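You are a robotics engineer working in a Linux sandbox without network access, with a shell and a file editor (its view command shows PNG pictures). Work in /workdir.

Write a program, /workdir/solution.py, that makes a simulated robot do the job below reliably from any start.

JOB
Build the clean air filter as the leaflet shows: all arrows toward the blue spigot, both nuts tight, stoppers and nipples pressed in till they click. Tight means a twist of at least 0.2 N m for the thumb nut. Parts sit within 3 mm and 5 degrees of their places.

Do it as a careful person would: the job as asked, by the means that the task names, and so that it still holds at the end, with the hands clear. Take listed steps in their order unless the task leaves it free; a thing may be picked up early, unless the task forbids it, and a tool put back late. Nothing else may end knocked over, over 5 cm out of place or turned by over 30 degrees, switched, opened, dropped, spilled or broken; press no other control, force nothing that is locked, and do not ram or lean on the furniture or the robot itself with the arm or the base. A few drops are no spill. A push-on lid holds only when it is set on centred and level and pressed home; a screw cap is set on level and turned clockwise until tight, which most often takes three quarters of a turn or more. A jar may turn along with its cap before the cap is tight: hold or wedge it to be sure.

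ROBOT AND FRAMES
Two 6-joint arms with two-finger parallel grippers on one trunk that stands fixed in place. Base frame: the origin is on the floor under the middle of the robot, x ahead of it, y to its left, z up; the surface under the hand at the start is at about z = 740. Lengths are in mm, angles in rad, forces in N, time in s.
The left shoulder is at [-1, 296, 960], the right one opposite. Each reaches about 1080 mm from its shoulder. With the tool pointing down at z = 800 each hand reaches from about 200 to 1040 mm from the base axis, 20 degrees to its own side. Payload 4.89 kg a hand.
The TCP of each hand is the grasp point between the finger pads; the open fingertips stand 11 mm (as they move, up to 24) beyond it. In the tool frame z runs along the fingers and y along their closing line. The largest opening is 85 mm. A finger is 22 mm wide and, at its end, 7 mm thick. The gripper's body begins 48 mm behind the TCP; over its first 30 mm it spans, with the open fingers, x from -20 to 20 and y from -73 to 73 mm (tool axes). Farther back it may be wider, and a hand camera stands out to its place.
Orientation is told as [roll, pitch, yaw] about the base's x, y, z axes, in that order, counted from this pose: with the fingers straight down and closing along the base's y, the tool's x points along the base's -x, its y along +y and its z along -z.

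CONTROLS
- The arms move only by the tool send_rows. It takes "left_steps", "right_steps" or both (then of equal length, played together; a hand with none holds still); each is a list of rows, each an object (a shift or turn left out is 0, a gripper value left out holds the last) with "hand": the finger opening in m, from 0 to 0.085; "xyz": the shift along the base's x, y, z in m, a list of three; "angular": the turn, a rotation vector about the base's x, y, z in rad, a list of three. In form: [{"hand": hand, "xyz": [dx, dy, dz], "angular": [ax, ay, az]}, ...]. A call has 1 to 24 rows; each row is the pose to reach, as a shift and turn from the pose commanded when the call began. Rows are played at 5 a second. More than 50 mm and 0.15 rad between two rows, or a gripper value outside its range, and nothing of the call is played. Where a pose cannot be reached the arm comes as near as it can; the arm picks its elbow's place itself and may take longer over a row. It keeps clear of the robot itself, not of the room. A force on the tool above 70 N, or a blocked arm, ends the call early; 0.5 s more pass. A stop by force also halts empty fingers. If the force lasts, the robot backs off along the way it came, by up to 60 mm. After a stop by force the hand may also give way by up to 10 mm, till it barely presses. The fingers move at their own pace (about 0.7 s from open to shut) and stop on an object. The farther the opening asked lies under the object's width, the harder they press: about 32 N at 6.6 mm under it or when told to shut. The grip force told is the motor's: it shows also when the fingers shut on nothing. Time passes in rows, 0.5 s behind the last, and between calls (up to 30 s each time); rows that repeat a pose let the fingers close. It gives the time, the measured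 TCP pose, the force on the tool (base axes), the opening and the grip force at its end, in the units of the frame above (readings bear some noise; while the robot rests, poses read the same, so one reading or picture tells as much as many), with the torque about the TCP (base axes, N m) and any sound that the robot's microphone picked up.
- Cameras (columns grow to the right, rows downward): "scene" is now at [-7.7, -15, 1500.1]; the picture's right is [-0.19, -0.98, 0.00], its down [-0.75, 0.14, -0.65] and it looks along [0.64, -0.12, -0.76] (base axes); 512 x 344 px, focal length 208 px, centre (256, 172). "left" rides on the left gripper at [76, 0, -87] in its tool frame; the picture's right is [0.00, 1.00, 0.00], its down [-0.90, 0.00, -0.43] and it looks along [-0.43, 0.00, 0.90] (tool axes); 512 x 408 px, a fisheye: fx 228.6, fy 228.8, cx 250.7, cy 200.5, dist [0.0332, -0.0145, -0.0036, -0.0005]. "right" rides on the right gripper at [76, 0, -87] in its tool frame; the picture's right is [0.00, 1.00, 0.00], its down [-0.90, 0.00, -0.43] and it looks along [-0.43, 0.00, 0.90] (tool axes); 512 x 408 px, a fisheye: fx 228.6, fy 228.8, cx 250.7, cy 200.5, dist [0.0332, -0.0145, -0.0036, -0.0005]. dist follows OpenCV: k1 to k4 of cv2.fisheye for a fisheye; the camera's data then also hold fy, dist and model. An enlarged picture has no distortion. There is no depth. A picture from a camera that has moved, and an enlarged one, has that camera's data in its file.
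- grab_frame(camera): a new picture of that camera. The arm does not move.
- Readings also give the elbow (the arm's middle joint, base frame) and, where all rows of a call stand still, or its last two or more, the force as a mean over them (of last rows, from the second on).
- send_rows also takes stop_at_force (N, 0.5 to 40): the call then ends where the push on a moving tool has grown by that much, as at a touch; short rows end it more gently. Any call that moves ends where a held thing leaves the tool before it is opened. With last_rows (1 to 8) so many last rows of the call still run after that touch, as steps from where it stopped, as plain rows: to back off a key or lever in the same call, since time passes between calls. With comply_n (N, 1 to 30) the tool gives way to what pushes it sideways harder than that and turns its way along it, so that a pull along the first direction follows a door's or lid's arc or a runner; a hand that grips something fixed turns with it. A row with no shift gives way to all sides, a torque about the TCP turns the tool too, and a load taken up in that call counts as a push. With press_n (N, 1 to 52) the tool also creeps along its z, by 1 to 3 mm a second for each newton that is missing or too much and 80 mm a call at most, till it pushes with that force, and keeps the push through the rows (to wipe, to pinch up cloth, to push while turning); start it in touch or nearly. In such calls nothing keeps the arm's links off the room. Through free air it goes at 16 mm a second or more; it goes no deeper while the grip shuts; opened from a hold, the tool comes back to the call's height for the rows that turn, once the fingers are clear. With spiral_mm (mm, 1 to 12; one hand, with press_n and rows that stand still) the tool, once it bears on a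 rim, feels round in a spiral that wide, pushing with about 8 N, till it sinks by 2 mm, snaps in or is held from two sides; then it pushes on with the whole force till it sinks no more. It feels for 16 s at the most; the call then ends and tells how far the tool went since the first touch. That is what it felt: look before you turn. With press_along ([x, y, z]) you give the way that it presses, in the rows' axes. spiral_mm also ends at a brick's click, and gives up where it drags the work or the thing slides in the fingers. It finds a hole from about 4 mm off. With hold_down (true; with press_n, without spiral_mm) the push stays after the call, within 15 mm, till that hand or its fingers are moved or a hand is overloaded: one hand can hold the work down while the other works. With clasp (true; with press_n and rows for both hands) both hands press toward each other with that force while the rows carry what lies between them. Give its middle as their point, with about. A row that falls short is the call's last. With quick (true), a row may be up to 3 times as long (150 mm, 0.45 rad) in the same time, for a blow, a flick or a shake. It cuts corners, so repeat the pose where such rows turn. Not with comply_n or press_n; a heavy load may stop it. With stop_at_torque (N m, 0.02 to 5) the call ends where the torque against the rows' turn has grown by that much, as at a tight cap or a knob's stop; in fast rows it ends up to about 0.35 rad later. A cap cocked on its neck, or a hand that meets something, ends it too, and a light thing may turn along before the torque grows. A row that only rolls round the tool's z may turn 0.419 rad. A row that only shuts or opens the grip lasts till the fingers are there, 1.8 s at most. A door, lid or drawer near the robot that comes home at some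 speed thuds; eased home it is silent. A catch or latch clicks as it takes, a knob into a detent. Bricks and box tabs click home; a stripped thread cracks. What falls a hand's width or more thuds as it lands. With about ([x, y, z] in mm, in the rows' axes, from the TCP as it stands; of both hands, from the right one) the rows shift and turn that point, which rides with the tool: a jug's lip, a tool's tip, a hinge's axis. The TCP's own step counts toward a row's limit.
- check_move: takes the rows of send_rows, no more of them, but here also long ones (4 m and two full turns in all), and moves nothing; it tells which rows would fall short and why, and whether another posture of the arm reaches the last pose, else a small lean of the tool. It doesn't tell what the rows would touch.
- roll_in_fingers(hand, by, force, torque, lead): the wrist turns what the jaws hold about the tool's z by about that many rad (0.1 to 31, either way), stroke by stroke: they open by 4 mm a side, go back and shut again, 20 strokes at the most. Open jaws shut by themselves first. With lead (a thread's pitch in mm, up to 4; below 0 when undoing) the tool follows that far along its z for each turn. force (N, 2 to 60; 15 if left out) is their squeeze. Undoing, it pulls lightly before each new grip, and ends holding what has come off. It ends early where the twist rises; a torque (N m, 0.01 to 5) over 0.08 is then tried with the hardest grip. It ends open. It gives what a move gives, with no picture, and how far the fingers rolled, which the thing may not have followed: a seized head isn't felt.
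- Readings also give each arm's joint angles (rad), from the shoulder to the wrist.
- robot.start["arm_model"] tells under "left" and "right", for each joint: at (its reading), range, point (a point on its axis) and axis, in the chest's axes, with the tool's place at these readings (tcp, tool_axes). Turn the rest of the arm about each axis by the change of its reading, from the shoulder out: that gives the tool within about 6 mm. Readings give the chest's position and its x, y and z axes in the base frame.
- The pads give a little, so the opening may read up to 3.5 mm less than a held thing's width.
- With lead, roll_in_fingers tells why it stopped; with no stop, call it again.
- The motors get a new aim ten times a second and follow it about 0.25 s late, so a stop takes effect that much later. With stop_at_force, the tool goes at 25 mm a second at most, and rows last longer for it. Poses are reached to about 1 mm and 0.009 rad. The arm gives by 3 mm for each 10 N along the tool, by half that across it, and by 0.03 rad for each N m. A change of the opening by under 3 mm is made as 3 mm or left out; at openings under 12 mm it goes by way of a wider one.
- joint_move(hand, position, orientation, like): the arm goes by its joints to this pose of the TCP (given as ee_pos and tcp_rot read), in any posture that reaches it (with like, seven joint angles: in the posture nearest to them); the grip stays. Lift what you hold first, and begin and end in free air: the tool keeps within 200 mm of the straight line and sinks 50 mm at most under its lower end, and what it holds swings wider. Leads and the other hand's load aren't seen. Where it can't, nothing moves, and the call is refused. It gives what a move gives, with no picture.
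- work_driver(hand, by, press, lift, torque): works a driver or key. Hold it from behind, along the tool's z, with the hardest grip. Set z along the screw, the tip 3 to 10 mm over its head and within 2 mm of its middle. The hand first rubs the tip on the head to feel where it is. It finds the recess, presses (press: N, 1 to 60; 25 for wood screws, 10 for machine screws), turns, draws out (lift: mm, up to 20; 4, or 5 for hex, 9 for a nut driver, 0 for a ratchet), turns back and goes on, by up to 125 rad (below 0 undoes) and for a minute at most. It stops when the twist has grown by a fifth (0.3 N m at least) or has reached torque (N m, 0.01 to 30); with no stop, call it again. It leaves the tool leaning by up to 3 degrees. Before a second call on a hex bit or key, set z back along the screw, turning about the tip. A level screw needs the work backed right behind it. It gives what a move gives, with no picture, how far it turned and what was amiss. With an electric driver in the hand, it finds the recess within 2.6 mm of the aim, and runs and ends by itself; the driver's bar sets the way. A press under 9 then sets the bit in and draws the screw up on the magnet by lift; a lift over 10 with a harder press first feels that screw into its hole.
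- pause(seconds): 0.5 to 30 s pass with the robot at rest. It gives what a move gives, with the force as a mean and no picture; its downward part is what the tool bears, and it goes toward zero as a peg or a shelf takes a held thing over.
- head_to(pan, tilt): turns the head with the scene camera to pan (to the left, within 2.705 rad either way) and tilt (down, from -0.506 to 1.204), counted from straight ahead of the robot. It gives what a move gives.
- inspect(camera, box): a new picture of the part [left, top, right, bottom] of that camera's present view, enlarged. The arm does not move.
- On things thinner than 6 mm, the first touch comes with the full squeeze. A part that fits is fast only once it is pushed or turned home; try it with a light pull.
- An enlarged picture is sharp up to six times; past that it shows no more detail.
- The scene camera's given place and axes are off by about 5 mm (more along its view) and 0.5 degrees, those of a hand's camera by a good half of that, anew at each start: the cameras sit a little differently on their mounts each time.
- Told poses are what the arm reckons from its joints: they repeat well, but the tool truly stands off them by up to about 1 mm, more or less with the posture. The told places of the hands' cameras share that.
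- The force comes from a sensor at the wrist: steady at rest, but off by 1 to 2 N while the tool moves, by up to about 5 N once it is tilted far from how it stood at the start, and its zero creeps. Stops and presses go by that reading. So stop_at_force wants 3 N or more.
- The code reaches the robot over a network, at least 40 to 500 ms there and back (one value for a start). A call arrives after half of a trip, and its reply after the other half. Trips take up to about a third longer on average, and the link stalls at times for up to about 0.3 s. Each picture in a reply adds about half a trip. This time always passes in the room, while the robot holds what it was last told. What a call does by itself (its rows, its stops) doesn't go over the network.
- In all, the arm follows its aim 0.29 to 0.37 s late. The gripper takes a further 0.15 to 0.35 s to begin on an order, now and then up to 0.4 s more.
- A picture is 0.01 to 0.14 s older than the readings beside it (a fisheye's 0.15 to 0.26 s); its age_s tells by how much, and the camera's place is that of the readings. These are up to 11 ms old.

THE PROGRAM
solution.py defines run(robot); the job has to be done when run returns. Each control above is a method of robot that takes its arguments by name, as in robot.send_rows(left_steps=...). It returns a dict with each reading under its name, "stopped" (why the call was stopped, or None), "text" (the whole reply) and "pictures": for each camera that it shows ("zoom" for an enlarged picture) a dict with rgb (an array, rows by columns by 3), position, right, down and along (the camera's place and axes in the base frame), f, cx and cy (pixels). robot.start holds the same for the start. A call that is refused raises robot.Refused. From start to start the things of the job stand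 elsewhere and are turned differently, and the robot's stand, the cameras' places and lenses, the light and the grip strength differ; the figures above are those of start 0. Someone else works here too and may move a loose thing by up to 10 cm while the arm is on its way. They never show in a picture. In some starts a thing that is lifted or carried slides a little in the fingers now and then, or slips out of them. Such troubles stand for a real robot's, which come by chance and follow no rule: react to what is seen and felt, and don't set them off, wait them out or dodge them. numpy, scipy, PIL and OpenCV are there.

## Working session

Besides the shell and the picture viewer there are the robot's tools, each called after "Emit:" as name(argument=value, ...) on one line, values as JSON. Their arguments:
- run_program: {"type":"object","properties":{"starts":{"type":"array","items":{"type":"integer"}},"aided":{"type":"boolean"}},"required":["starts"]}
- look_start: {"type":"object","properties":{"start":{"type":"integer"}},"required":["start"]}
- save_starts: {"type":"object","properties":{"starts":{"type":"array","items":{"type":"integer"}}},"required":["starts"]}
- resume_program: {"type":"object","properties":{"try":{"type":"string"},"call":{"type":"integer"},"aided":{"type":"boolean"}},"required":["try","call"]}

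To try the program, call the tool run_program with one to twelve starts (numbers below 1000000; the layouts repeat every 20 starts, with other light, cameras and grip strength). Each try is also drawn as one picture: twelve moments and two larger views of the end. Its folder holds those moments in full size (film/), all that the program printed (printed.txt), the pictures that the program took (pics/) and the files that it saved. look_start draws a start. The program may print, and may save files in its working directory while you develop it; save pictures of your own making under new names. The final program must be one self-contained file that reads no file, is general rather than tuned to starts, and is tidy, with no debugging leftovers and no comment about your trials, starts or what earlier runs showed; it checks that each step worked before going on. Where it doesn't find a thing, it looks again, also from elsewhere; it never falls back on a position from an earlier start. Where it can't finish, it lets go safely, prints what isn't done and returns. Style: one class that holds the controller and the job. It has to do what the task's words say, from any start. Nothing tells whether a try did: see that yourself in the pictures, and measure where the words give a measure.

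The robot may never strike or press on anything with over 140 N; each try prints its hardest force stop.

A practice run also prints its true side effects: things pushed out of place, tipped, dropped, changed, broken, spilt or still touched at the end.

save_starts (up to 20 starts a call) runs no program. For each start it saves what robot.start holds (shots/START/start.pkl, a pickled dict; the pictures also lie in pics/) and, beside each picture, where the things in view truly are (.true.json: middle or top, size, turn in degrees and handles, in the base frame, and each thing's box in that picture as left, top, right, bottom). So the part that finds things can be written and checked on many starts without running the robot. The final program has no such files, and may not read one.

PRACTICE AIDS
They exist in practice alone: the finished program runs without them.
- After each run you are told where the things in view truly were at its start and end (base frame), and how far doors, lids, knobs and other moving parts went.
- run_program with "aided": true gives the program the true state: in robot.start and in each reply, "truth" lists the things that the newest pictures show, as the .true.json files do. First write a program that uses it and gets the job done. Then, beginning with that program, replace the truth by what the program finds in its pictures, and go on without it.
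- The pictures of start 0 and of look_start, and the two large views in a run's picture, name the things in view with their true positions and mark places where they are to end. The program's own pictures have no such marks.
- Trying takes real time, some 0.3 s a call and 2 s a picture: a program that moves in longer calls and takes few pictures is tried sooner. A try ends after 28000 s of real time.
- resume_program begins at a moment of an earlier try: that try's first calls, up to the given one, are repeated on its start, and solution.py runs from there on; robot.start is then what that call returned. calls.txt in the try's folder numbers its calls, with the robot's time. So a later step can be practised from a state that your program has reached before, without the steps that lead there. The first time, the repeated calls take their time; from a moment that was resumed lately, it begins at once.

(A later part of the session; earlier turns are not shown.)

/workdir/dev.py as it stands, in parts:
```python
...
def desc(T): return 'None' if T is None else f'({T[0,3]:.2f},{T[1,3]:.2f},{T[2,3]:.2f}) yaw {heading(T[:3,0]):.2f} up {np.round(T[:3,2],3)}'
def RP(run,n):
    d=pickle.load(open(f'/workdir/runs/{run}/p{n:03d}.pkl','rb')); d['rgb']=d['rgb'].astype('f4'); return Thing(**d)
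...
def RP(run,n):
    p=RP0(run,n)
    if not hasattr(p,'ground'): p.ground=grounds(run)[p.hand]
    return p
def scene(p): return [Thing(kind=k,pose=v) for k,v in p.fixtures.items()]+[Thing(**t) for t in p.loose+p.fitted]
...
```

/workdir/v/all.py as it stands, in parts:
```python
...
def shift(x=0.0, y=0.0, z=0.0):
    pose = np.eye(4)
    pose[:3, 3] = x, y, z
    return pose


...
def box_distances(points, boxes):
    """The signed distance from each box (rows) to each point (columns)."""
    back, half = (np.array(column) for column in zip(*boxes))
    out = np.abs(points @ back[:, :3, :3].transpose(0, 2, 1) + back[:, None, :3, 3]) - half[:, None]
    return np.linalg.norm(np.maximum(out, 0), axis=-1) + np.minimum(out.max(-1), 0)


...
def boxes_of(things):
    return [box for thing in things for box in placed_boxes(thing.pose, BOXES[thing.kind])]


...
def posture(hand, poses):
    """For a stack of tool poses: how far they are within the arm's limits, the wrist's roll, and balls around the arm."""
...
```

Emit:
run_program(starts=[800,801,803,804,805,806,808,810,812,815,816,818], aided=true)

```text
start 800: the program ran to its end; ended at 1411 s after 474 calls; force stops 0; side effects: none; picture: runs/019_start800/film.png
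truly, at the start (base frame, mm): filter housing middle [715.0, -126.0, 783.0], turned -90.0 degrees; mesh guard middle [809.0, -261.0, 770.0], turned -28.0 degrees; coarse cartridge middle [790.0, 159.0, 770.0], turned 138.0 degrees; medium cartridge middle [588.0, -522.0, 770.0], turned 95.0 degrees; fine cartridge middle [784.0, 252.0, 770.0], turned -85.0 degrees; carbon cartridge middle [615.0, -404.0, 770.0], turned -173.0 degrees; absolute cartridge middle [513.0, 101.0, 770.0], turned -88.0 degrees; safety cartridge middle [674.0, -449.0, 770.0], turned 40.0 degrees; flow straightener middle [629.0, 106.0, 770.0], turned -12.0 degrees; housing cover middle [514.0, -121.0, 755.0], turned -92.0 degrees; blanking stopper middle [487.0, -370.0, 748.0], turned -51.0 degrees; blanking stopper middle [874.0, -410.0, 748.0], turned -24.0 degrees; pressure nipple middle [547.0, -401.0, 748.0], turned 82.0 degrees; pressure nipple middle [610.0, 245.0, 748.0], turned 55.0 degrees; blanking stopper middle [504.0, -434.0, 748.0], turned -75.0 degrees; thumb nut middle [434.0, -132.0, 747.0], turned -75.0 degrees
truly, at the end (base frame, mm): filter housing middle [715.0, -126.0, 783.0], turned -90.0 degrees; mesh guard middle [715.0, 7.0, 778.0], turned -90.0 degrees; coarse cartridge middle [715.0, -31.0, 778.0], turned -90.0 degrees; medium cartridge middle [715.0, -69.0, 778.0], turned -90.0 degrees; fine cartridge middle [715.0, -107.0, 778.0], turned -90.0 degrees; carbon cartridge middle [715.0, -145.0, 778.0], turned -90.0 degrees; absolute cartridge middle [715.0, -183.0, 778.0], turned -90.0 degrees; safety cartridge middle [715.0, -221.0, 778.0], turned -90.0 degrees; flow straightener middle [715.0, -258.0, 778.0], turned -90.0 degrees; housing cover middle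 [716.0, -126.0, 824.0], turned -90.0 degrees; blanking stopper middle [716.0, -12.0, 820.0], turned 131.0 degrees; blanking stopper middle [716.0, -50.0, 820.0], turned -77.0 degrees; pressure nipple middle [716.0, -164.0, 828.0], turned -90.0 degrees; pressure nipple middle [716.0, -202.0, 828.0], turned -90.0 degrees; blanking stopper middle [716.0, -240.0, 820.0], turned 110.0 degrees; thumb nut middle [715.0, 51.0, 824.0], turned 176.0 degrees
coarse cartridge: the held thing left the tool (injected)
stopper: the held thing left the tool (injected)
The filter is built.

start 801: the program ran to its end; ended at 1787 s after 381 calls; force stops 0; side effects: none; picture: runs/019_start801/film.png
truly, at the start (base frame, mm): filter housing middle [700.0, -80.0, 783.0], turned -90.0 degrees; mesh guard middle [631.0, -330.0, 770.0], turned -114.0 degrees; coarse cartridge middle [461.0, 252.0, 770.0], turned -173.0 degrees; medium cartridge middle [716.0, -344.0, 770.0], turned -152.0 degrees; fine cartridge middle [784.0, 69.0, 770.0], turned 25.0 degrees; carbon cartridge middle [747.0, -445.0, 770.0], turned -143.0 degrees; absolute cartridge middle [597.0, 153.0, 770.0], turned -119.0 degrees; safety cartridge middle [573.0, -517.0, 770.0], turned 85.0 degrees; flow straightener middle [805.0, 224.0, 770.0], turned 66.0 degrees; housing cover middle [505.0, -96.0, 755.0], turned -91.0 degrees; blanking stopper middle [583.0, -404.0, 748.0], turned 154.0 degrees; blanking stopper middle [632.0, 51.0, 748.0], turned 20.0 degrees; pressure nipple middle [741.0, 199.0, 748.0], turned -123.0 degrees; pressure nipple middle [790.0, -57.0, 748.0], turned 77.0 degrees; blanking stopper middle [429.0, -137.0, 748.0], turned -85.0 degrees; thumb nut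 middle [878.0, 183.0, 747.0], turned -68.0 degrees
truly, at the end (base frame, mm): filter housing middle [700.0, -80.0, 783.0], turned -90.0 degrees; mesh guard middle [701.0, -119.0, 825.0], turned -89.0 degrees; coarse cartridge middle [461.0, 252.0, 770.0], turned -173.0 degrees; medium cartridge middle [716.0, -344.0, 770.0], turned -152.0 degrees; fine cartridge middle [784.0, 69.0, 770.0], turned 25.0 degrees; carbon cartridge middle [747.0, -445.0, 770.0], turned -143.0 degrees; absolute cartridge middle [597.0, 153.0, 770.0], turned -119.0 degrees; safety cartridge middle [573.0, -517.0, 770.0], turned 85.0 degrees; flow straightener middle [805.0, 224.0, 770.0], turned 66.0 degrees; housing cover middle [505.0, -96.0, 755.0], turned -91.0 degrees; blanking stopper middle [583.0, -404.0, 748.0], turned 154.0 degrees; blanking stopper middle [632.0, 51.0, 748.0], turned 20.0 degrees; pressure nipple middle [741.0, 199.0, 748.0], turned -123.0 degrees; pressure nipple middle [790.0, -57.0, 748.0], turned 77.0 degrees; blanking stopper middle [429.0, -137.0, 748.0], turned -85.0 degrees; thumb nut middle [878.0, 183.0, 747.0], turned -68.0 degrees
mesh guard: the held thing left the tool (injected)
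the mesh guard was not found
Not done: mesh guard, coarse cartridge, medium cartridge, fine cartridge, carbon cartridge, absolute cartridge, safety cartridge, flow straightener, cover, thumb nut, thumb nut, stopper, stopper, stopper, red nipple, blue nipple

start 803: the program ran to its end; ended at 2042 s after 613 calls; force stops 0; side effects: fb nut1 on the floor; picture: runs/019_start803/film.png
truly, at the start (base frame, mm): filter housing middle [654.0, -76.0, 783.0], turned -90.0 degrees; mesh guard middle [555.0, -484.0, 770.0], turned 52.0 degrees; coarse cartridge middle [571.0, 341.0, 770.0], turned -109.0 degrees; medium cartridge middle [507.0, -316.0, 770.0], turned -142.0 degrees; fine cartridge middle [753.0, -64.0, 770.0], turned -165.0 degrees; carbon cartridge middle [394.0, -308.0, 770.0], turned -70.0 degrees; absolute cartridge middle [571.0, 197.0, 770.0], turned 178.0 degrees; safety cartridge middle [678.0, -411.0, 770.0], turned 167.0 degrees; flow straightener middle [689.0, 252.0, 770.0], turned -2.0 degrees; housing cover middle [420.0, -71.0, 755.0], turned -94.0 degrees; blanking stopper middle [753.0, 167.0, 748.0], turned 11.0 degrees; blanking stopper middle [530.0, -217.0, 748.0], turned 139.0 degrees; pressure nipple middle [545.0, 109.0, 748.0], turned 172.0 degrees; pressure nipple middle [736.0, 107.0, 748.0], turned -172.0 degrees; blanking stopper middle [799.0, -356.0, 748.0], turned -60.0 degrees; thumb nut middle [750.0, 348.0, 747.0], turned -55.0 degrees
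truly, at the end (base frame, mm): filter housing middle [654.0, -76.0, 783.0], turned -90.0 degrees; mesh guard middle [655.0, 57.0, 778.0], turned -91.0 degrees; coarse cartridge middle [655.0, 20.0, 778.0], turned -90.0 degrees; medium cartridge middle [654.0, -18.0, 778.0], turned -90.0 degrees; fine cartridge middle [654.0, -57.0, 778.0], turned -90.0 degrees; carbon cartridge middle [654.0, -94.0, 778.0], turned -90.0 degrees; absolute cartridge middle [653.0, -132.0, 778.0], turned -90.0 degrees; safety cartridge middle [653.0, -170.0, 778.0], turned -90.0 degrees; flow straightener middle [653.0, -209.0, 778.0], turned -90.0 degrees; housing cover middle [654.0, -76.0, 824.0], turned -90.0 degrees; blanking stopper middle [753.0, 167.0, 748.0], turned 11.0 degrees; blanking stopper middle [530.0, -217.0, 748.0], turned 139.0 degrees; pressure nipple middle [477.0, 37.0, 748.0], turned -40.0 degrees; pressure nipple middle [736.0, 107.0, 748.0], turned -172.0 degrees; blanking stopper middle [799.0, -356.0, 748.0], turned -60.0 degrees; thumb nut middle [655.0, 101.0, 824.0], turned 4.0 degrees
coarse cartridge: the held thing left the tool (injected)
fine cartridge: the held thing left the tool (injected)
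thumb nut: the held thing left the tool (injected)
the thumb nut was not found
Not done: thumb nut, stopper, stopper, stopper, red nipple, blue nipple

start 804: the program ran to its end; ended at 1620 s after 627 calls; force stops 0; side effects: none; picture: runs/019_start804/film.png
truly, at the start (base frame, mm): filter housing middle [750.0, -80.0, 783.0], turned -90.0 degrees; mesh guard middle [626.0, -470.0, 770.0], turned 101.0 degrees; coarse cartridge middle [559.0, 196.0, 770.0], turned 53.0 degrees; medium cartridge middle [700.0, -407.0, 770.0], turned -28.0 degrees; fine cartridge middle [481.0, 72.0, 770.0], turned 118.0 degrees; carbon cartridge middle [692.0, -483.0, 770.0], turned -35.0 degrees; absolute cartridge middle [943.0, 332.0, 770.0], turned 58.0 degrees; safety cartridge middle [856.0, -341.0, 770.0], turned -162.0 degrees; flow straightener middle [839.0, -179.0, 770.0], turned 25.0 degrees; housing cover middle [535.0, -160.0, 755.0], turned 80.0 degrees; blanking stopper middle [693.0, -337.0, 748.0], turned 139.0 degrees; blanking stopper middle [618.0, 181.0, 748.0], turned 125.0 degrees; pressure nipple middle [642.0, -262.0, 748.0], turned 101.0 degrees; pressure nipple middle [731.0, 194.0, 748.0], turned 179.0 degrees; blanking stopper middle [855.0, -233.0, 748.0], turned 18.0 degrees; thumb nut middle [587.0, 318.0, 747.0], turned 57.0 degrees
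truly, at the end (base frame, mm): filter housing middle [751.0, -80.0, 783.0], turned -90.0 degrees; medium cartridge middle [751.0, -23.0, 778.0], turned -90.0 degrees; fine cartridge middle [751.0, -61.0, 778.0], turned -90.0 degrees; carbon cartridge middle [750.0, -99.0, 778.0], turned -90.0 degrees; absolute cartridge middle [751.0, -137.0, 778.0], turned -90.0 degrees; safety cartridge middle [750.0, -175.0, 778.0], turned -91.0 degrees; flow straightener middle [750.0, -213.0, 778.0], turned -90.0 degrees; housing cover middle [751.0, -80.0, 824.0], turned -90.0 degrees; blanking stopper middle [752.0, -194.0, 820.0], turned -138.0 degrees; blanking stopper middle [751.0, 34.0, 820.0], turned -152.0 degrees; pressure nipple middle [751.0, -118.0, 828.0], turned -51.0 degrees; pressure nipple middle [751.0, -156.0, 828.0], turned -91.0 degrees; thumb nut middle [751.0, -257.0, 824.0], turned -39.0 degrees
carbon cartridge: it would not go in
flow straightener: the held thing left the tool (injected)
thumb nut: the held thing left the tool (injected)
red nipple: the held thing left the tool (injected)
The filter is built.

start 805: the program ran to its end; ended at 2123 s after 702 calls; force stops 0; side effects: none; picture: runs/019_start805/film.png
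truly, at the start (base frame, mm): filter housing middle [707.0, -141.0, 783.0], turned -92.0 degrees; mesh guard middle [824.0, -525.0, 770.0], turned -164.0 degrees; coarse cartridge middle [611.0, 232.0, 770.0], turned -135.0 degrees; medium cartridge middle [683.0, -494.0, 770.0], turned 85.0 degrees; fine cartridge middle [526.0, 149.0, 770.0], turned 101.0 degrees; carbon cartridge middle [556.0, -351.0, 770.0], turned -101.0 degrees; absolute cartridge middle [586.0, 90.0, 770.0], turned 167.0 degrees; safety cartridge middle [591.0, -280.0, 770.0], turned 126.0 degrees; flow straightener middle [721.0, 300.0, 770.0], turned 133.0 degrees; housing cover middle [500.0, -130.0, 755.0], turned -90.0 degrees; blanking stopper middle [806.0, -315.0, 748.0], turned -52.0 degrees; blanking stopper middle [528.0, -408.0, 748.0], turned 112.0 degrees; pressure nipple middle [718.0, -410.0, 748.0], turned 64.0 degrees; pressure nipple middle [476.0, 107.0, 748.0], turned -42.0 degrees; blanking stopper middle [659.0, -392.0, 748.0], turned 174.0 degrees; thumb nut middle [429.0, 18.0, 747.0], turned -10.0 degrees
truly, at the end (base frame, mm): filter housing middle [707.0, -141.0, 783.0], turned -93.0 degrees; coarse cartridge middle [711.0, -46.0, 778.0], turned -93.0 degrees; medium cartridge middle [709.0, -84.0, 778.0], turned -92.0 degrees; fine cartridge middle [708.0, -122.0, 778.0], turned -92.0 degrees; carbon cartridge middle [706.0, -159.0, 778.0], turned -92.0 degrees; absolute cartridge middle [704.0, -198.0, 778.0], turned -92.0 degrees; safety cartridge middle [702.0, -236.0, 778.0], turned -93.0 degrees; flow straightener middle [701.0, -274.0, 778.0], turned -93.0 degrees; housing cover middle [707.0, -141.0, 824.0], turned -93.0 degrees; blanking stopper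 middle [701.0, -255.0, 820.0], turned 176.0 degrees; pressure nipple middle [705.0, -179.0, 828.0], turned 53.0 degrees; pressure nipple middle [703.0, -217.0, 828.0], turned -79.0 degrees; blanking stopper middle [711.0, -65.0, 820.0], turned -143.0 degrees; thumb nut middle [698.0, -318.0, 824.0], turned 143.0 degrees
mesh guard: it is not seen in its place
medium cartridge: the held thing left the tool (injected)
carbon cartridge: the held thing left the tool (injected)
thumb nut: stopped in row 15 (right hand): the held thing left the tool; the commanded pose is now the measured one
thumb nut: the held thing left the tool (injected)
stopper: stopped in row 6 (left hand): the arm was blocked (forearm on something outside); the commanded pose is now the measured one
red nipple: the held thing left the tool (injected)
The filter is built.

start 806: the program ran to its end; ended at 2252 s after 762 calls; force stops 0; side effects: none; picture: runs/019_start806/film.png
truly, at the start (base frame, mm): filter housing middle [700.0, -80.0, 783.0], turned -90.0 degrees; mesh guard middle [617.0, -493.0, 770.0], turned 108.0 degrees; coarse cartridge middle [605.0, 251.0, 770.0], turned 36.0 degrees; medium cartridge middle [814.0, -370.0, 770.0], turned 99.0 degrees; fine cartridge middle [761.0, 239.0, 770.0], turned -26.0 degrees; carbon cartridge middle [500.0, -394.0, 770.0], turned 134.0 degrees; absolute cartridge middle [448.0, 108.0, 770.0], turned -172.0 degrees; safety cartridge middle [779.0, -151.0, 770.0], turned 11.0 degrees; flow straightener middle [786.0, -27.0, 770.0], turned 178.0 degrees; housing cover middle [513.0, -92.0, 755.0], turned -90.0 degrees; blanking stopper middle [517.0, -328.0, 748.0], turned -157.0 degrees; blanking stopper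 middle [566.0, -422.0, 748.0], turned -50.0 degrees; pressure nipple middle [695.0, 193.0, 748.0], turned -170.0 degrees; pressure nipple middle [799.0, 80.0, 748.0], turned 62.0 degrees; blanking stopper middle [604.0, -343.0, 748.0], turned -179.0 degrees; thumb nut middle [615.0, 152.0, 747.0], turned 72.0 degrees
truly, at the end (base frame, mm): filter housing middle [699.0, -80.0, 783.0], turned -90.0 degrees; mesh guard middle [700.0, 53.0, 778.0], turned -90.0 degrees; coarse cartridge middle [699.0, 15.0, 778.0], turned -90.0 degrees; medium cartridge middle [699.0, -23.0, 778.0], turned -90.0 degrees; fine cartridge middle [699.0, -61.0, 778.0], turned -90.0 degrees; carbon cartridge middle [699.0, -99.0, 778.0], turned -90.0 degrees; absolute cartridge middle [699.0, -137.0, 778.0], turned -90.0 degrees; safety cartridge middle [699.0, -175.0, 778.0], turned -90.0 degrees; flow straightener middle [699.0, -213.0, 778.0], turned -90.0 degrees; housing cover middle [699.0, -79.0, 824.0], turned -90.0 degrees; blanking stopper middle [700.0, -3.0, 820.0], turned -150.0 degrees; blanking stopper middle [698.0, -193.0, 820.0], turned 114.0 degrees; pressure nipple middle [699.0, -117.0, 828.0], turned -133.0 degrees; pressure nipple middle [699.0, -155.0, 828.0], turned -75.0 degrees; blanking stopper middle [700.0, 35.0, 820.0], turned 41.0 degrees; thumb nut middle [700.0, 97.0, 824.0], turned 135.0 degrees
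mesh guard: it is no longer where it was
mesh guard: the held thing left the tool (injected)
mesh guard: stopped in row 11 (left hand): the held thing left the tool; the commanded pose is now the measured one
mesh guard: the held thing left the tool (injected)
red nipple: the held thing left the tool (injected)
The filter is built.

start 808: the program ran to its end; ended at 1844 s after 699 calls; force stops 0; side effects: none; picture: runs/019_start808/film.png
truly, at the start (base frame, mm): filter housing middle [738.0, -147.0, 783.0], turned -89.0 degrees; mesh guard middle [483.0, -224.0, 770.0], turned 158.0 degrees; coarse cartridge middle [516.0, 181.0, 770.0], turned -41.0 degrees; medium cartridge middle [639.0, -528.0, 770.0], turned 67.0 degrees; fine cartridge middle [796.0, 116.0, 770.0], turned -139.0 degrees; carbon cartridge middle [862.0, -464.0, 770.0], turned 57.0 degrees; absolute cartridge middle [589.0, 187.0, 770.0], turned -106.0 degrees; safety cartridge middle [737.0, -555.0, 770.0], turned 119.0 degrees; flow straightener middle [684.0, 154.0, 770.0], turned -78.0 degrees; housing cover middle [550.0, -130.0, 755.0], turned -90.0 degrees; blanking stopper middle [809.0, -396.0, 748.0], turned 50.0 degrees; blanking stopper middle [733.0, 112.0, 748.0], turned -68.0 degrees; pressure nipple middle [477.0, -88.0, 748.0], turned 133.0 degrees; pressure nipple middle [829.0, -33.0, 748.0], turned 92.0 degrees; blanking stopper middle [568.0, -357.0, 748.0], turned -33.0 degrees; thumb nut middle [707.0, 253.0, 747.0], turned -177.0 degrees
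truly, at the end (base frame, mm): filter housing middle [738.0, -147.0, 783.0], turned -89.0 degrees; mesh guard middle [735.0, -14.0, 778.0], turned -89.0 degrees; coarse cartridge middle [736.0, -52.0, 778.0], turned -89.0 degrees; medium cartridge middle [737.0, -90.0, 778.0], turned -89.0 degrees; fine cartridge middle [737.0, -128.0, 778.0], turned -89.0 degrees; carbon cartridge middle [738.0, -166.0, 778.0], turned -89.0 degrees; absolute cartridge middle [738.0, -204.0, 778.0], turned -89.0 degrees; safety cartridge middle [739.0, -242.0, 778.0], turned -89.0 degrees; flow straightener middle [740.0, -280.0, 778.0], turned -89.0 degrees; housing cover middle [738.0, -147.0, 824.0], turned -89.0 degrees; blanking stopper middle [737.0, -71.0, 820.0], turned 15.0 degrees; blanking stopper middle [736.0, -33.0, 820.0], turned -73.0 degrees; pressure nipple middle [739.0, -185.0, 828.0], turned 107.0 degrees; pressure nipple middle [739.0, -223.0, 828.0], turned -100.0 degrees; blanking stopper middle [740.0, -261.0, 820.0], turned 110.0 degrees; thumb nut middle [741.0, -324.0, 824.0], turned -55.0 degrees
mesh guard: the held thing left the tool (injected)
medium cartridge: the held thing left the tool (injected)
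medium cartridge: stopped in row 11 (right hand): the held thing left the tool; the commanded pose is now the measured one
stopper: the held thing left the tool (injected)
red nipple: stopped in row 15 (right hand): the held thing left the tool; the commanded pose is now the measured one
red nipple: the held thing left the tool (injected)
red nipple: the fingers did not close on it
red nipple: stopped in row 9 (right hand): the held thing left the tool; the commanded pose is now the measured one
The filter is built.

start 810: the program ran to its end; ended at 1805 s after 449 calls; force stops 0; side effects: none; picture: runs/019_start810/film.png
truly, at the start (base frame, mm): filter housing middle [639.0, -86.0, 783.0], turned -92.0 degrees; mesh guard middle [440.0, -417.0, 770.0], turned 51.0 degrees; coarse cartridge middle [690.0, 208.0, 770.0], turned -124.0 degrees; medium cartridge middle [809.0, -345.0, 770.0], turned 107.0 degrees; fine cartridge middle [549.0, 183.0, 770.0], turned -65.0 degrees; carbon cartridge middle [768.0, -267.0, 770.0], turned 174.0 degrees; absolute cartridge middle [735.0, 5.0, 770.0], turned -117.0 degrees; safety cartridge middle [633.0, -473.0, 770.0], turned -175.0 degrees; flow straightener middle [454.0, 180.0, 770.0], turned 115.0 degrees; housing cover middle [430.0, -119.0, 755.0], turned 98.0 degrees; blanking stopper middle [476.0, 311.0, 748.0], turned 164.0 degrees; blanking stopper middle [533.0, -261.0, 748.0], turned -42.0 degrees; pressure nipple middle [428.0, 116.0, 748.0], turned 66.0 degrees; pressure nipple middle [733.0, 78.0, 748.0], turned -147.0 degrees; blanking stopper middle [630.0, -343.0, 748.0], turned -21.0 degrees; thumb nut middle [761.0, -151.0, 747.0], turned 78.0 degrees
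truly, at the end (base frame, mm): filter housing middle [639.0, -86.0, 783.0], turned -92.0 degrees; mesh guard middle [643.0, 47.0, 778.0], turned -92.0 degrees; coarse cartridge middle [641.0, 8.0, 778.0], turned -92.0 degrees; medium cartridge middle [709.0, -67.0, 752.0], turned 178.0 degrees; fine cartridge middle [549.0, 183.0, 770.0], turned -65.0 degrees; carbon cartridge middle [768.0, -267.0, 770.0], turned 174.0 degrees; absolute cartridge middle [735.0, 5.0, 770.0], turned -117.0 degrees; safety cartridge middle [633.0, -473.0, 770.0], turned -175.0 degrees; flow straightener middle [454.0, 180.0, 770.0], turned 115.0 degrees; housing cover middle [430.0, -119.0, 755.0], turned 98.0 degrees; blanking stopper middle [533.0, -261.0, 748.0], turned -42.0 degrees; pressure nipple middle [428.0, 116.0, 748.0], turned 66.0 degrees; pressure nipple middle [733.0, 78.0, 748.0], turned -147.0 degrees; thumb nut middle [761.0, -151.0, 747.0], turned 78.0 degrees; thumb nut middle [550.0, -422.0, 747.0], turned 97.0 degrees
medium cartridge: the held thing left the tool (injected)
medium cartridge: another part was taken for it
the medium cartridge was not found
Not done: medium cartridge, fine cartridge, carbon cartridge, absolute cartridge, safety cartridge, flow straightener, cover, thumb nut, thumb nut, stopper, stopper, stopper, red nipple, blue nipple

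start 812: the program ran to its end; ended at 1585 s after 536 calls; force stops 0; side effects: none; picture: runs/019_start812/film.png
truly, at the start (base frame, mm): filter housing middle [600.0, -180.0, 783.0], turned -90.0 degrees; mesh guard middle [618.0, -610.0, 770.0], turned -156.0 degrees; coarse cartridge middle [576.0, 249.0, 770.0], turned 3.0 degrees; medium cartridge middle [662.0, -513.0, 770.0], turned -170.0 degrees; fine cartridge middle [710.0, 37.0, 770.0], turned 65.0 degrees; carbon cartridge middle [549.0, -474.0, 770.0], turned -125.0 degrees; absolute cartridge middle [734.0, 104.0, 770.0], turned -14.0 degrees; safety cartridge middle [420.0, -531.0, 770.0], turned -64.0 degrees; flow straightener middle [446.0, 7.0, 770.0], turned -90.0 degrees; housing cover middle [402.0, -262.0, 755.0], turned 88.0 degrees; blanking stopper middle [331.0, -219.0, 748.0], turned -164.0 degrees; blanking stopper middle [530.0, -360.0, 748.0], turned -70.0 degrees; pressure nipple middle [726.0, -452.0, 748.0], turned 66.0 degrees; pressure nipple middle [532.0, -135.0, 748.0], turned 48.0 degrees; blanking stopper middle [471.0, -459.0, 748.0], turned -64.0 degrees; thumb nut middle [707.0, -138.0, 747.0], turned 175.0 degrees
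truly, at the end (base frame, mm): filter housing middle [600.0, -180.0, 783.0], turned -90.0 degrees; mesh guard middle [599.0, -47.0, 778.0], turned -90.0 degrees; coarse cartridge middle [600.0, -85.0, 778.0], turned -90.0 degrees; medium cartridge middle [600.0, -123.0, 778.0], turned -90.0 degrees; fine cartridge middle [600.0, -162.0, 778.0], turned -90.0 degrees; carbon cartridge middle [600.0, -199.0, 778.0], turned -90.0 degrees; absolute cartridge middle [600.0, -237.0, 778.0], turned -90.0 degrees; safety cartridge middle [600.0, -275.0, 778.0], turned -90.0 degrees; flow straightener middle [600.0, -313.0, 778.0], turned -90.0 degrees; housing cover middle [600.0, -181.0, 824.0], turned -90.0 degrees; pressure nipple middle [600.0, -219.0, 828.0], turned 28.0 degrees; pressure nipple middle [600.0, -257.0, 828.0], turned -169.0 degrees; blanking stopper middle [600.0, -295.0, 820.0], turned -149.0 degrees; thumb nut middle [599.0, -3.0, 824.0], turned 44.0 degrees; thumb nut middle [600.0, -357.0, 824.0], turned -14.0 degrees
mesh guard: it is not seen in its place
thumb nut: the held thing left the tool (injected)
stopper: the held thing left the tool (injected)
stopper: it is no longer where it was
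red nipple: stopped in row 10 (right hand): the held thing left the tool; the commanded pose is now the measured one
blue nipple: the held thing left the tool (injected)
The filter is built.

start 815: the program ran to its end; ended at 14381 s after 3929 calls; force stops 0; side effects: fb plug0 on the floor; picture: runs/019_start815/film.png
truly, at the start (base frame, mm): filter housing middle [750.0, -80.0, 783.0], turned -90.0 degrees; mesh guard middle [858.0, -232.0, 770.0], turned 177.0 degrees; coarse cartridge middle [752.0, 386.0, 770.0], turned 62.0 degrees; medium cartridge middle [608.0, -306.0, 770.0], turned -68.0 degrees; fine cartridge middle [788.0, 280.0, 770.0], turned -3.0 degrees; carbon cartridge middle [850.0, -138.0, 770.0], turned 66.0 degrees; absolute cartridge middle [629.0, 64.0, 770.0], turned -71.0 degrees; safety cartridge middle [843.0, -391.0, 770.0], turned -106.0 degrees; flow straightener middle [662.0, 184.0, 770.0], turned 0.0 degrees; housing cover middle [540.0, -62.0, 755.0], turned -90.0 degrees; blanking stopper middle [629.0, -254.0, 748.0], turned 103.0 degrees; blanking stopper middle [677.0, -221.0, 748.0], turned -105.0 degrees; pressure nipple middle [836.0, -41.0, 748.0], turned 137.0 degrees; pressure nipple middle [521.0, 187.0, 748.0], turned 161.0 degrees; blanking stopper middle [853.0, 22.0, 748.0], turned -159.0 degrees; thumb nut middle [563.0, 266.0, 747.0], turned -43.0 degrees
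truly, at the end (base frame, mm): filter housing middle [749.0, -80.0, 783.0], turned -90.0 degrees; mesh guard middle [749.0, 53.0, 778.0], turned -90.0 degrees; coarse cartridge middle [750.0, 15.0, 778.0], turned -90.0 degrees; medium cartridge middle [749.0, -23.0, 778.0], turned -90.0 degrees; fine cartridge middle [749.0, -61.0, 778.0], turned -90.0 degrees; carbon cartridge middle [749.0, -99.0, 778.0], turned -90.0 degrees; absolute cartridge middle [749.0, -137.0, 778.0], turned -90.0 degrees; safety cartridge middle [749.0, -175.0, 778.0], turned -90.0 degrees; flow straightener middle [749.0, -213.0, 778.0], turned -90.0 degrees; housing cover middle [749.0, -80.0, 824.0], turned -90.0 degrees; blanking stopper middle [749.0, -4.0, 820.0], turned -155.0 degrees; blanking stopper middle [749.0, 34.0, 820.0], turned 66.0 degrees; thumb nut middle [749.0, -257.0, 824.0], turned 163.0 degrees; thumb nut middle [749.0, 97.0, 824.0], turned 44.0 degrees
coarse cartridge: the held thing left the tool (injected)
safety cartridge: the held thing left the tool (injected)
thumb nut: the held thing left the tool (injected)
thumb nut: it is no longer where it was
stopper: no way to take it was found
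stopper: the left arm does not get there
stopper: the left arm does not get there
stopper: the left arm does not get there
stopper: the left arm does not get there
stopper: the left arm does not get there
stopper: the left arm does not get there
stopper: the left arm does not get there
stopper: the left arm does not get there
stopper: the left arm does not get there
stopper: the left arm does not get there
stopper: the left arm does not get there
stopper: the left arm does not get there
stopper: the left arm does not get there
stopper: the left arm does not get there
gave up on the stopper
Not done: stopper, red nipple, blue nipple

start 816: the program ran to its end; ended at 1343 s after 492 calls; force stops 0; side effects: none; picture: runs/019_start816/film.png
truly, at the start (base frame, mm): filter housing middle [700.0, -80.0, 783.0], turned -90.0 degrees; mesh guard middle [709.0, -452.0, 770.0], turned -17.0 degrees; coarse cartridge middle [592.0, 128.0, 770.0], turned 157.0 degrees; medium cartridge middle [781.0, -105.0, 770.0], turned -176.0 degrees; fine cartridge middle [452.0, 261.0, 770.0], turned -28.0 degrees; carbon cartridge middle [592.0, -445.0, 770.0], turned -154.0 degrees; absolute cartridge middle [529.0, 203.0, 770.0], turned -47.0 degrees; safety cartridge middle [772.0, -382.0, 770.0], turned 164.0 degrees; flow straightener middle [745.0, 208.0, 770.0], turned -171.0 degrees; housing cover middle [482.0, -97.0, 755.0], turned -95.0 degrees; blanking stopper middle [696.0, 182.0, 748.0], turned -115.0 degrees; pressure nipple middle [556.0, -107.0, 748.0], turned 111.0 degrees; pressure nipple middle [627.0, 5.0, 748.0], turned -123.0 degrees; blanking stopper middle [659.0, -422.0, 748.0], turned -20.0 degrees; thumb nut middle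 [697.0, 374.0, 747.0], turned -146.0 degrees; thumb nut middle [716.0, -379.0, 747.0], turned 157.0 degrees
truly, at the end (base frame, mm): filter housing middle [699.0, -79.0, 783.0], turned -90.0 degrees; mesh guard middle [699.0, 54.0, 778.0], turned -90.0 degrees; coarse cartridge middle [700.0, 16.0, 778.0], turned -90.0 degrees; medium cartridge middle [700.0, -22.0, 778.0], turned -90.0 degrees; fine cartridge middle [699.0, -61.0, 778.0], turned -90.0 degrees; carbon cartridge middle [699.0, -99.0, 778.0], turned -90.0 degrees; absolute cartridge middle [699.0, -137.0, 778.0], turned -90.0 degrees; safety cartridge middle [699.0, -174.0, 778.0], turned -90.0 degrees; flow straightener middle [699.0, -213.0, 778.0], turned -90.0 degrees; housing cover middle [699.0, -79.0, 824.0], turned -90.0 degrees; blanking stopper middle [699.0, 35.0, 820.0], turned 30.0 degrees; blanking stopper middle [699.0, -3.0, 820.0], turned -143.0 degrees; pressure nipple middle [699.0, -117.0, 828.0], turned -51.0 degrees; pressure nipple middle [699.0, -155.0, 828.0], turned -32.0 degrees; blanking stopper middle [699.0, -193.0, 820.0], turned 49.0 degrees; thumb nut middle [700.0, 98.0, 824.0], turned -16.0 degrees
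absolute cartridge: the held thing left the tool (injected)
red nipple: the held thing left the tool (injected)
The filter is built.

start 818: the program ran to its end; ended at 2152 s after 659 calls; force stops 0; side effects: none; picture: runs/019_start818/film.png
truly, at the start (base frame, mm): filter housing middle [750.0, -80.0, 783.0], turned -90.0 degrees; mesh guard middle [649.0, -249.0, 770.0], turned 58.0 degrees; coarse cartridge middle [708.0, 209.0, 770.0], turned -121.0 degrees; medium cartridge middle [666.0, -455.0, 770.0], turned 40.0 degrees; fine cartridge middle [621.0, 152.0, 770.0], turned -14.0 degrees; carbon cartridge middle [928.0, -365.0, 770.0], turned -94.0 degrees; absolute cartridge middle [857.0, 341.0, 770.0], turned 38.0 degrees; safety cartridge middle [905.0, -483.0, 770.0], turned 107.0 degrees; flow straightener middle [844.0, 114.0, 770.0], turned 40.0 degrees; housing cover middle [558.0, -111.0, 755.0], turned -90.0 degrees; blanking stopper middle [677.0, -132.0, 748.0], turned 1.0 degrees; blanking stopper middle [727.0, -365.0, 748.0], turned -7.0 degrees; pressure nipple middle [603.0, -440.0, 748.0], turned 73.0 degrees; pressure nipple middle [810.0, 216.0, 748.0], turned -57.0 degrees; blanking stopper middle [484.0, -82.0, 748.0], turned -39.0 degrees; thumb nut middle [488.0, 239.0, 747.0], turned -158.0 degrees
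truly, at the end (base frame, mm): filter housing middle [750.0, -80.0, 783.0], turned -90.0 degrees; mesh guard middle [750.0, 53.0, 778.0], turned -89.0 degrees; coarse cartridge middle [750.0, 15.0, 778.0], turned -90.0 degrees; medium cartridge middle [750.0, -23.0, 778.0], turned -90.0 degrees; fine cartridge middle [750.0, -61.0, 778.0], turned -90.0 degrees; carbon cartridge middle [750.0, -99.0, 778.0], turned -90.0 degrees; absolute cartridge middle [750.0, -137.0, 778.0], turned -90.0 degrees; safety cartridge middle [750.0, -175.0, 778.0], turned -90.0 degrees; flow straightener middle [750.0, -213.0, 778.0], turned -90.0 degrees; housing cover middle [750.0, -80.0, 824.0], turned -90.0 degrees; blanking stopper middle [750.0, -4.0, 820.0], turned -58.0 degrees; blanking stopper middle [751.0, -194.0, 820.0], turned 120.0 degrees; pressure nipple middle [751.0, -118.0, 828.0], turned -90.0 degrees; pressure nipple middle [751.0, -156.0, 828.0], turned 81.0 degrees; blanking stopper middle [750.0, 34.0, 820.0], turned 129.0 degrees; thumb nut middle [750.0, -257.0, 824.0], turned 44.0 degrees
medium cartridge: the held thing left the tool (injected)
thumb nut: the held thing left the tool (injected)
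stopper: it is not seen between the fingers
The filter is built.
```

```bash
cd /workdir; grep -n -B8 -A6 "TROUBLE.*forearm" runs/019_start805/log.txt | cut -c1-330; echo; grep -n -B12 -A12 "TROUBLE.*no way" runs/019_start815/log.txt | cut -c1-260
```

```text
178-  [141] #481 t1562 press stopper 1.00 d [ 0.08 -0.07 -0.29] r [-0.23  0.2   0.2 ] F [-0.1, 0.0, 1.7] z 854.6
179-PLAN stopper at [ 656.71 -390.77  748.  ] up [ 0.99 -0.12  0.  ] right w16 o30 tilt 25>25 cam low cost 4.8 relay [602.87 156.38 748.  ] 2.3s #482
180-  [142] #484 t1570 confirm stopper fill 0.79 [ 0.09 -0.07 -0.31   nan] 0.69 d [-1.06 -0.41  0.  ] r [-0.   -0.   -0.17] 
181-  [142] #489 t1582 grasp stopper 15.10 d [0.24 0.22 0.2 ] r [ 0.21 -0.24  0.11] 
182-  [143] #493 t1592 grip stopper 0.74 d [ 0.19 -0.06  0.18] r [-0.08  0.76 -0.3 ] 
183-PLAN stopper at [602.87 156.38 748.  ] up [0. 1. 0.] left w16 o30 tilt 40>50 cam high cost 12.0 direct 0.7s #497
184-  [144] #500 t1613 confirm stopper fill 0.77 [ 0.09 -0.03 -0.34   nan] 0.79 d [ 2.14 -0.08  0.  ] r [-0.   -0.    0.16] 
185-   #504 t1623.3 send_rows ['the left forearm leant on something, up to 81 N', 'stops so far: 1', 'stopped in row 6 (left hand): the arm was blocked (forearm on something outside); the commanded pose is now the measured one']
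186:TROUBLE [145] #505 t1623.3 stopper: stopped in row 6 (left hand): the arm was blocked (forearm on something outside); the commanded pose is now the measured one; tool (609.8,179.7,787.0) yaw 89.5 up [ 0.02 -0.64 -0.77] w 30.5
187-   #506 t1625.6 send_rows ['stops so far: 1']
188-   #507 t1630.1 send_rows ['stops so far: 1']
189-  [146] #508 t1630 seat cover 0.88 d [0.19 0.02 0.  ] r [ 0.    0.   -0.05] 
190-   #509 t1634.1 send_rows ['stops so far: 1']
191-   #511 t1637.8 send_rows ['stops so far: 1']
192-   #513 t1642.9 send_rows ['stops so far: 1']

176-  [187] #585 t1832 confirm stopper fill 0.96 [ 0.1  -0.08 -0.17   nan] 0.76 d [ 1.73 -0.52  0.  ] r [-0.   -0.    0.07] 
177-  [187] #588 t1839 grasp stopper 15.60 d [ 0.01  0.09 -0.6 ] r [ 0.28 -0.08  0.04] 
178-  [188] #591 t1845 grip stopper 0.75 d [0.14 0.52 0.14] r [-0.   -1.01  0.03] 
179-PLAN stopper at [648.31 219.39 748.  ] up [0.71 0.71 0.  ] left w16 o30 tilt 40>50 cam high cost 10.5 direct 0.5s #595
180-  [189] #598 t1862 confirm stopper fill 0.85 [ 0.09 -0.01 -0.33   nan] 0.78 d [ 2.73 -1.28  0.  ] r [ 0.   -0.    0.05] 
181-  [189] #601 t1869 grasp stopper 16.00 d [-0.5   0.4  -0.46] r [-0.17 -0.02  0.13] 
182-  [190] #605 t1879 seat cover 0.81 d [-0.58 -1.23  0.  ] r [ 0.    0.   -0.08] 
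183-  [191] #606 t1879 grip stopper 0.83 d [ 0.22 -0.51 -0.04] r [-0.02  1.09  0.02] 
184-  [191] #611 t1886 insert stopper -0.62 d [-0.01  0.03 -0.62] r [-0.01 -0.17  0.41] F [-1.6, -0.6, 1.1] z 841.4
185-  [192] #615 t1894 seated stopper fill 1.00 unl 0.06 0.68 d [0.38 1.07 0.14] r [0.   0.   0.01] 
186-   #618 t1900.9 send_rows ['heard: snap']
187-  [192] #618 t1901 press stopper 1.00 d [ 0.56 -0.79 -0.07] r [ 0.04 -0.16  0.09] F [-1.4, 0.5, 2.4] z 854.8
188:TROUBLE [193] #620 t1902.1 stopper: no way to take it was found; tool (748.5,33.1,874.2) yaw 150.1 up [ 0.  0. -1.] w 0.0
189-  [194] #623 t1937 seat cover 0.89 d [0.5 1.5 0. ] r [ 0.    0.   -0.08] 
190-  [195] #624 t1937 seated stopper fill 0.57 unl 0.32 0.50 d [-0.85  0.58  0.01] r [ 0.  0. -0.] 
191-SURVEY BEGIN [195] lost_at [ 768.23 -174.22  745.75] ['stopper']
192-LOOKFALLEN [197] [ 768.23 -174.22  740.  ] ['stopper']
193-  [200] #635 t1966 fallen stopper 0.63 d [ 748.45 -154.07  804.54] r [   8.55    3.37 -136.73] (748.5,-154.1,804.5) yaw -136.9 up [-0.09 -0.09  0.99]
194-  [204] #646 t2023 examine stopper 0.00 d [0. 0. 0.] r [0. 0. 0.] (748.5,-154.1,804.5) yaw -136.9 up [-0.09 -0.09  0.99]
195-SURVEY t 2174.8 [229] stopper 674,-222 0.91; blue ni 531,184 0.85; red nip 841,-47 0.80 MISSING ['stopper']
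196-  [233] #709 t2200 examine stopper 0.78 d [ 1.98 -0.14  0.03] r [-0.    0.    0.51] (676.4,-222.6,748.0) yaw -99.5 up [ 0.26  0.97 -0.  ]
197-PLAN stopper at [ 676.4  -222.57  748.03] up [ 0.26  0.97 -0.  ] right w16 o23 tilt 20>20 cam low cost 5.9 relay [ 589.46 -300.74  748.  ] 0.7s #709
198-  [234] #711 t2210 confirm stopper fill 0.95 [ 0.08 -0.03 -0.26   nan] 0.68 d [-1.07 -0.54  0.  ] r [ 0.   -0.    0.08] 
199-  [234] #714 t2217 grasp stopper 15.20 d [-0.17 -0.25  0.18] r [-0.13 -0.26  0.13] 
200-  [235] #717 t2224 grip stopper 0.76 d [0.31 0.21 0.22] r [-0.   -1.22  0.15] 
```

```bash
cd /workdir; ls runs/019_start805 runs/019_start805/film | grep -v "^p[0-9]" | tr '\n' ' '; grep -E "^ *50[2-5]\b" runs/019_start805/calls.txt | cut -c1-300; cat > t42.py <<'E'
from dev import *
p=RP('019_start805',145); T=p.tool; things=scene(p); print(desc(T),desc(p.fixtures['table']))
for dz in (0,-10,-20):
  Q=shift(z=dz)@T
  lee,roll,balls=posture('left',Q[None]); print(lee,roll); 
  if dz==0: print(balls[0])
  print((box_distances(balls[0],boxes_of([t for t in things if t.kind=='table']))-50).round(0)[[0,3]])
E
python3 t42.py; sed -n 200,225p runs/019_start815/log.txt | cut -c1-220
```

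```text
runs/019_start805: calls.txt film film.png log.txt pics printed.txt solution.py  runs/019_start805/film: 00_0s.png 01_51s.png 02_104s.png 03_179s.png 04_284s.png 05_458s.png 06_632s.png 07_934s.png 08_1158s.png 09_1470s.png 10_1812s.png 11_2123s.png 502 1616.8 s send_rows
503 1618.2 s send_rows
504 1623.3 s send_rows
505 1623.8 s grab_frame
(609.80,179.70,787.00) yaw 89.53 up [ 0.02 -0.64 -0.77] (753.13,-123.48,740.00) yaw 0.05 up [0. 0. 1.]
[0.26] [-1.68]
[[ 354.31  439.13 1213.89]
 [ 414.72  444.5  1113.14]
 [ 455.    448.08 1045.97]
 [ 493.5   471.58  978.8 ]
 [ 292.13  453.68 1314.65]
 [ 491.59  323.83  979.59]
 [ 605.75  343.55  985.08]
 [ 606.85  298.94  931.15]]
[[432. 331. 266. 209. 542. 192. 197. 143.]
 [271. 160.  91.  24. 386.  47.  41.  41.]]
[0.26] [-1.68]
[[425. 323. 257. 200. 536. 182. 187. 133.]
 [263. 152.  82.  14. 379.  40.  32.  39.]]
[0.26] [-1.68]
[[418. 315. 249. 190. 529. 172. 177. 123.]
 [255. 143.  73.   4. 371.  33.  24.  38.]]
  [235] #717 t2224 grip stopper 0.76 d [0.31 0.21 0.22] r [-0.   -1.22  0.15] 
  [239] #730 t2250 examine stopper 0.79 d [ 0.75  0.49 -0.19] r [-0.    0.   -0.23] (590.2,-300.3,747.8) yaw 179.9 up [ 1. -0. -0.]
PLAN stopper at [ 590.21 -300.25  747.81] up [ 1. -0. -0.] right w16 o30 tilt 40>50 cam low cost 11.6 direct 0.4s #730
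  [240] #733 t2266 confirm stopper fill 0.89 [ 0.12 -0.06 -0.24   nan] 0.82 d [-0.35 -0.13  0.  ] r [ 0.  -0.  -0.1] 
  [240] #736 t2274 grasp stopper 16.00 d [ 0.26 -0.29  0.33] r [-0.   -0.18 -0.24] 
  [241] #739 t2280 seat cover 0.66 d [-0.69 -0.15  0.  ] r [0.   0.   0.22] 
  [242] #740 t2280 grip stopper 0.82 d [-0.27  0.2  -0.31] r [-0.01  2.37  0.02] 
  [242] #745 t2288 insert stopper -0.82 d [-0.05 -0.09 -0.82] r [ 0.1  -0.34 -0.05] F [-1.2, 1.7, 4.6] z 840.2
  [243] #749 t2294 seated stopper fill 1.00 unl 0.06 0.72 d [-0.23 -0.14  0.12] r [ 0.  0. -0.] 
   #751 t2299.6 send_rows ['heard: snap']
  [243] #751 t2300 press stopper 1.00 d [ 0.63 -0.04 -0.17] r [-0.11 -0.26 -0.24] F [-6.6, -3.8, 27.1] z 854.7
SURVEY BEGIN [243] lost_at None ['stopper']
LOOKFALLEN [269] [518.98 -80.9  740.  ] ['stopper']
LOOKFALLEN [273] [ 569.24 -200.78  740.  ] ['stopper']
LOOKFALLEN [277] [568.71  39.21 740.  ] ['stopper']
LOOKFALLEN [281] [683.98 -80.53 740.  ] ['stopper']
LOOKFALLEN [285] [ 519.44 -290.9   740.  ] ['stopper']
LOOKFALLEN [289] [518.51 129.1  740.  ] ['stopper']
LOOKFALLEN [293] [683.51 129.47 740.  ] ['stopper']
LOOKFALLEN [297] [ 684.44 -290.53  740.  ] ['stopper']
LOOKFALLEN [301] [ 799.24 -200.28  740.  ] ['stopper']
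LOOKFALLEN [305] [798.71  39.72 740.  ] ['stopper']
LOOKFALLEN [309] [888.98 -80.08 740.  ] ['stopper']
LOOKFALLEN [313] [ 569.77 -440.78  740.  ] ['stopper']
LOOKFALLEN [316] [568.18 279.21 740.  ] ['stopper']
LOOKFALLEN [320] [ 889.44 -290.08  740.  ] ['stopper']
```

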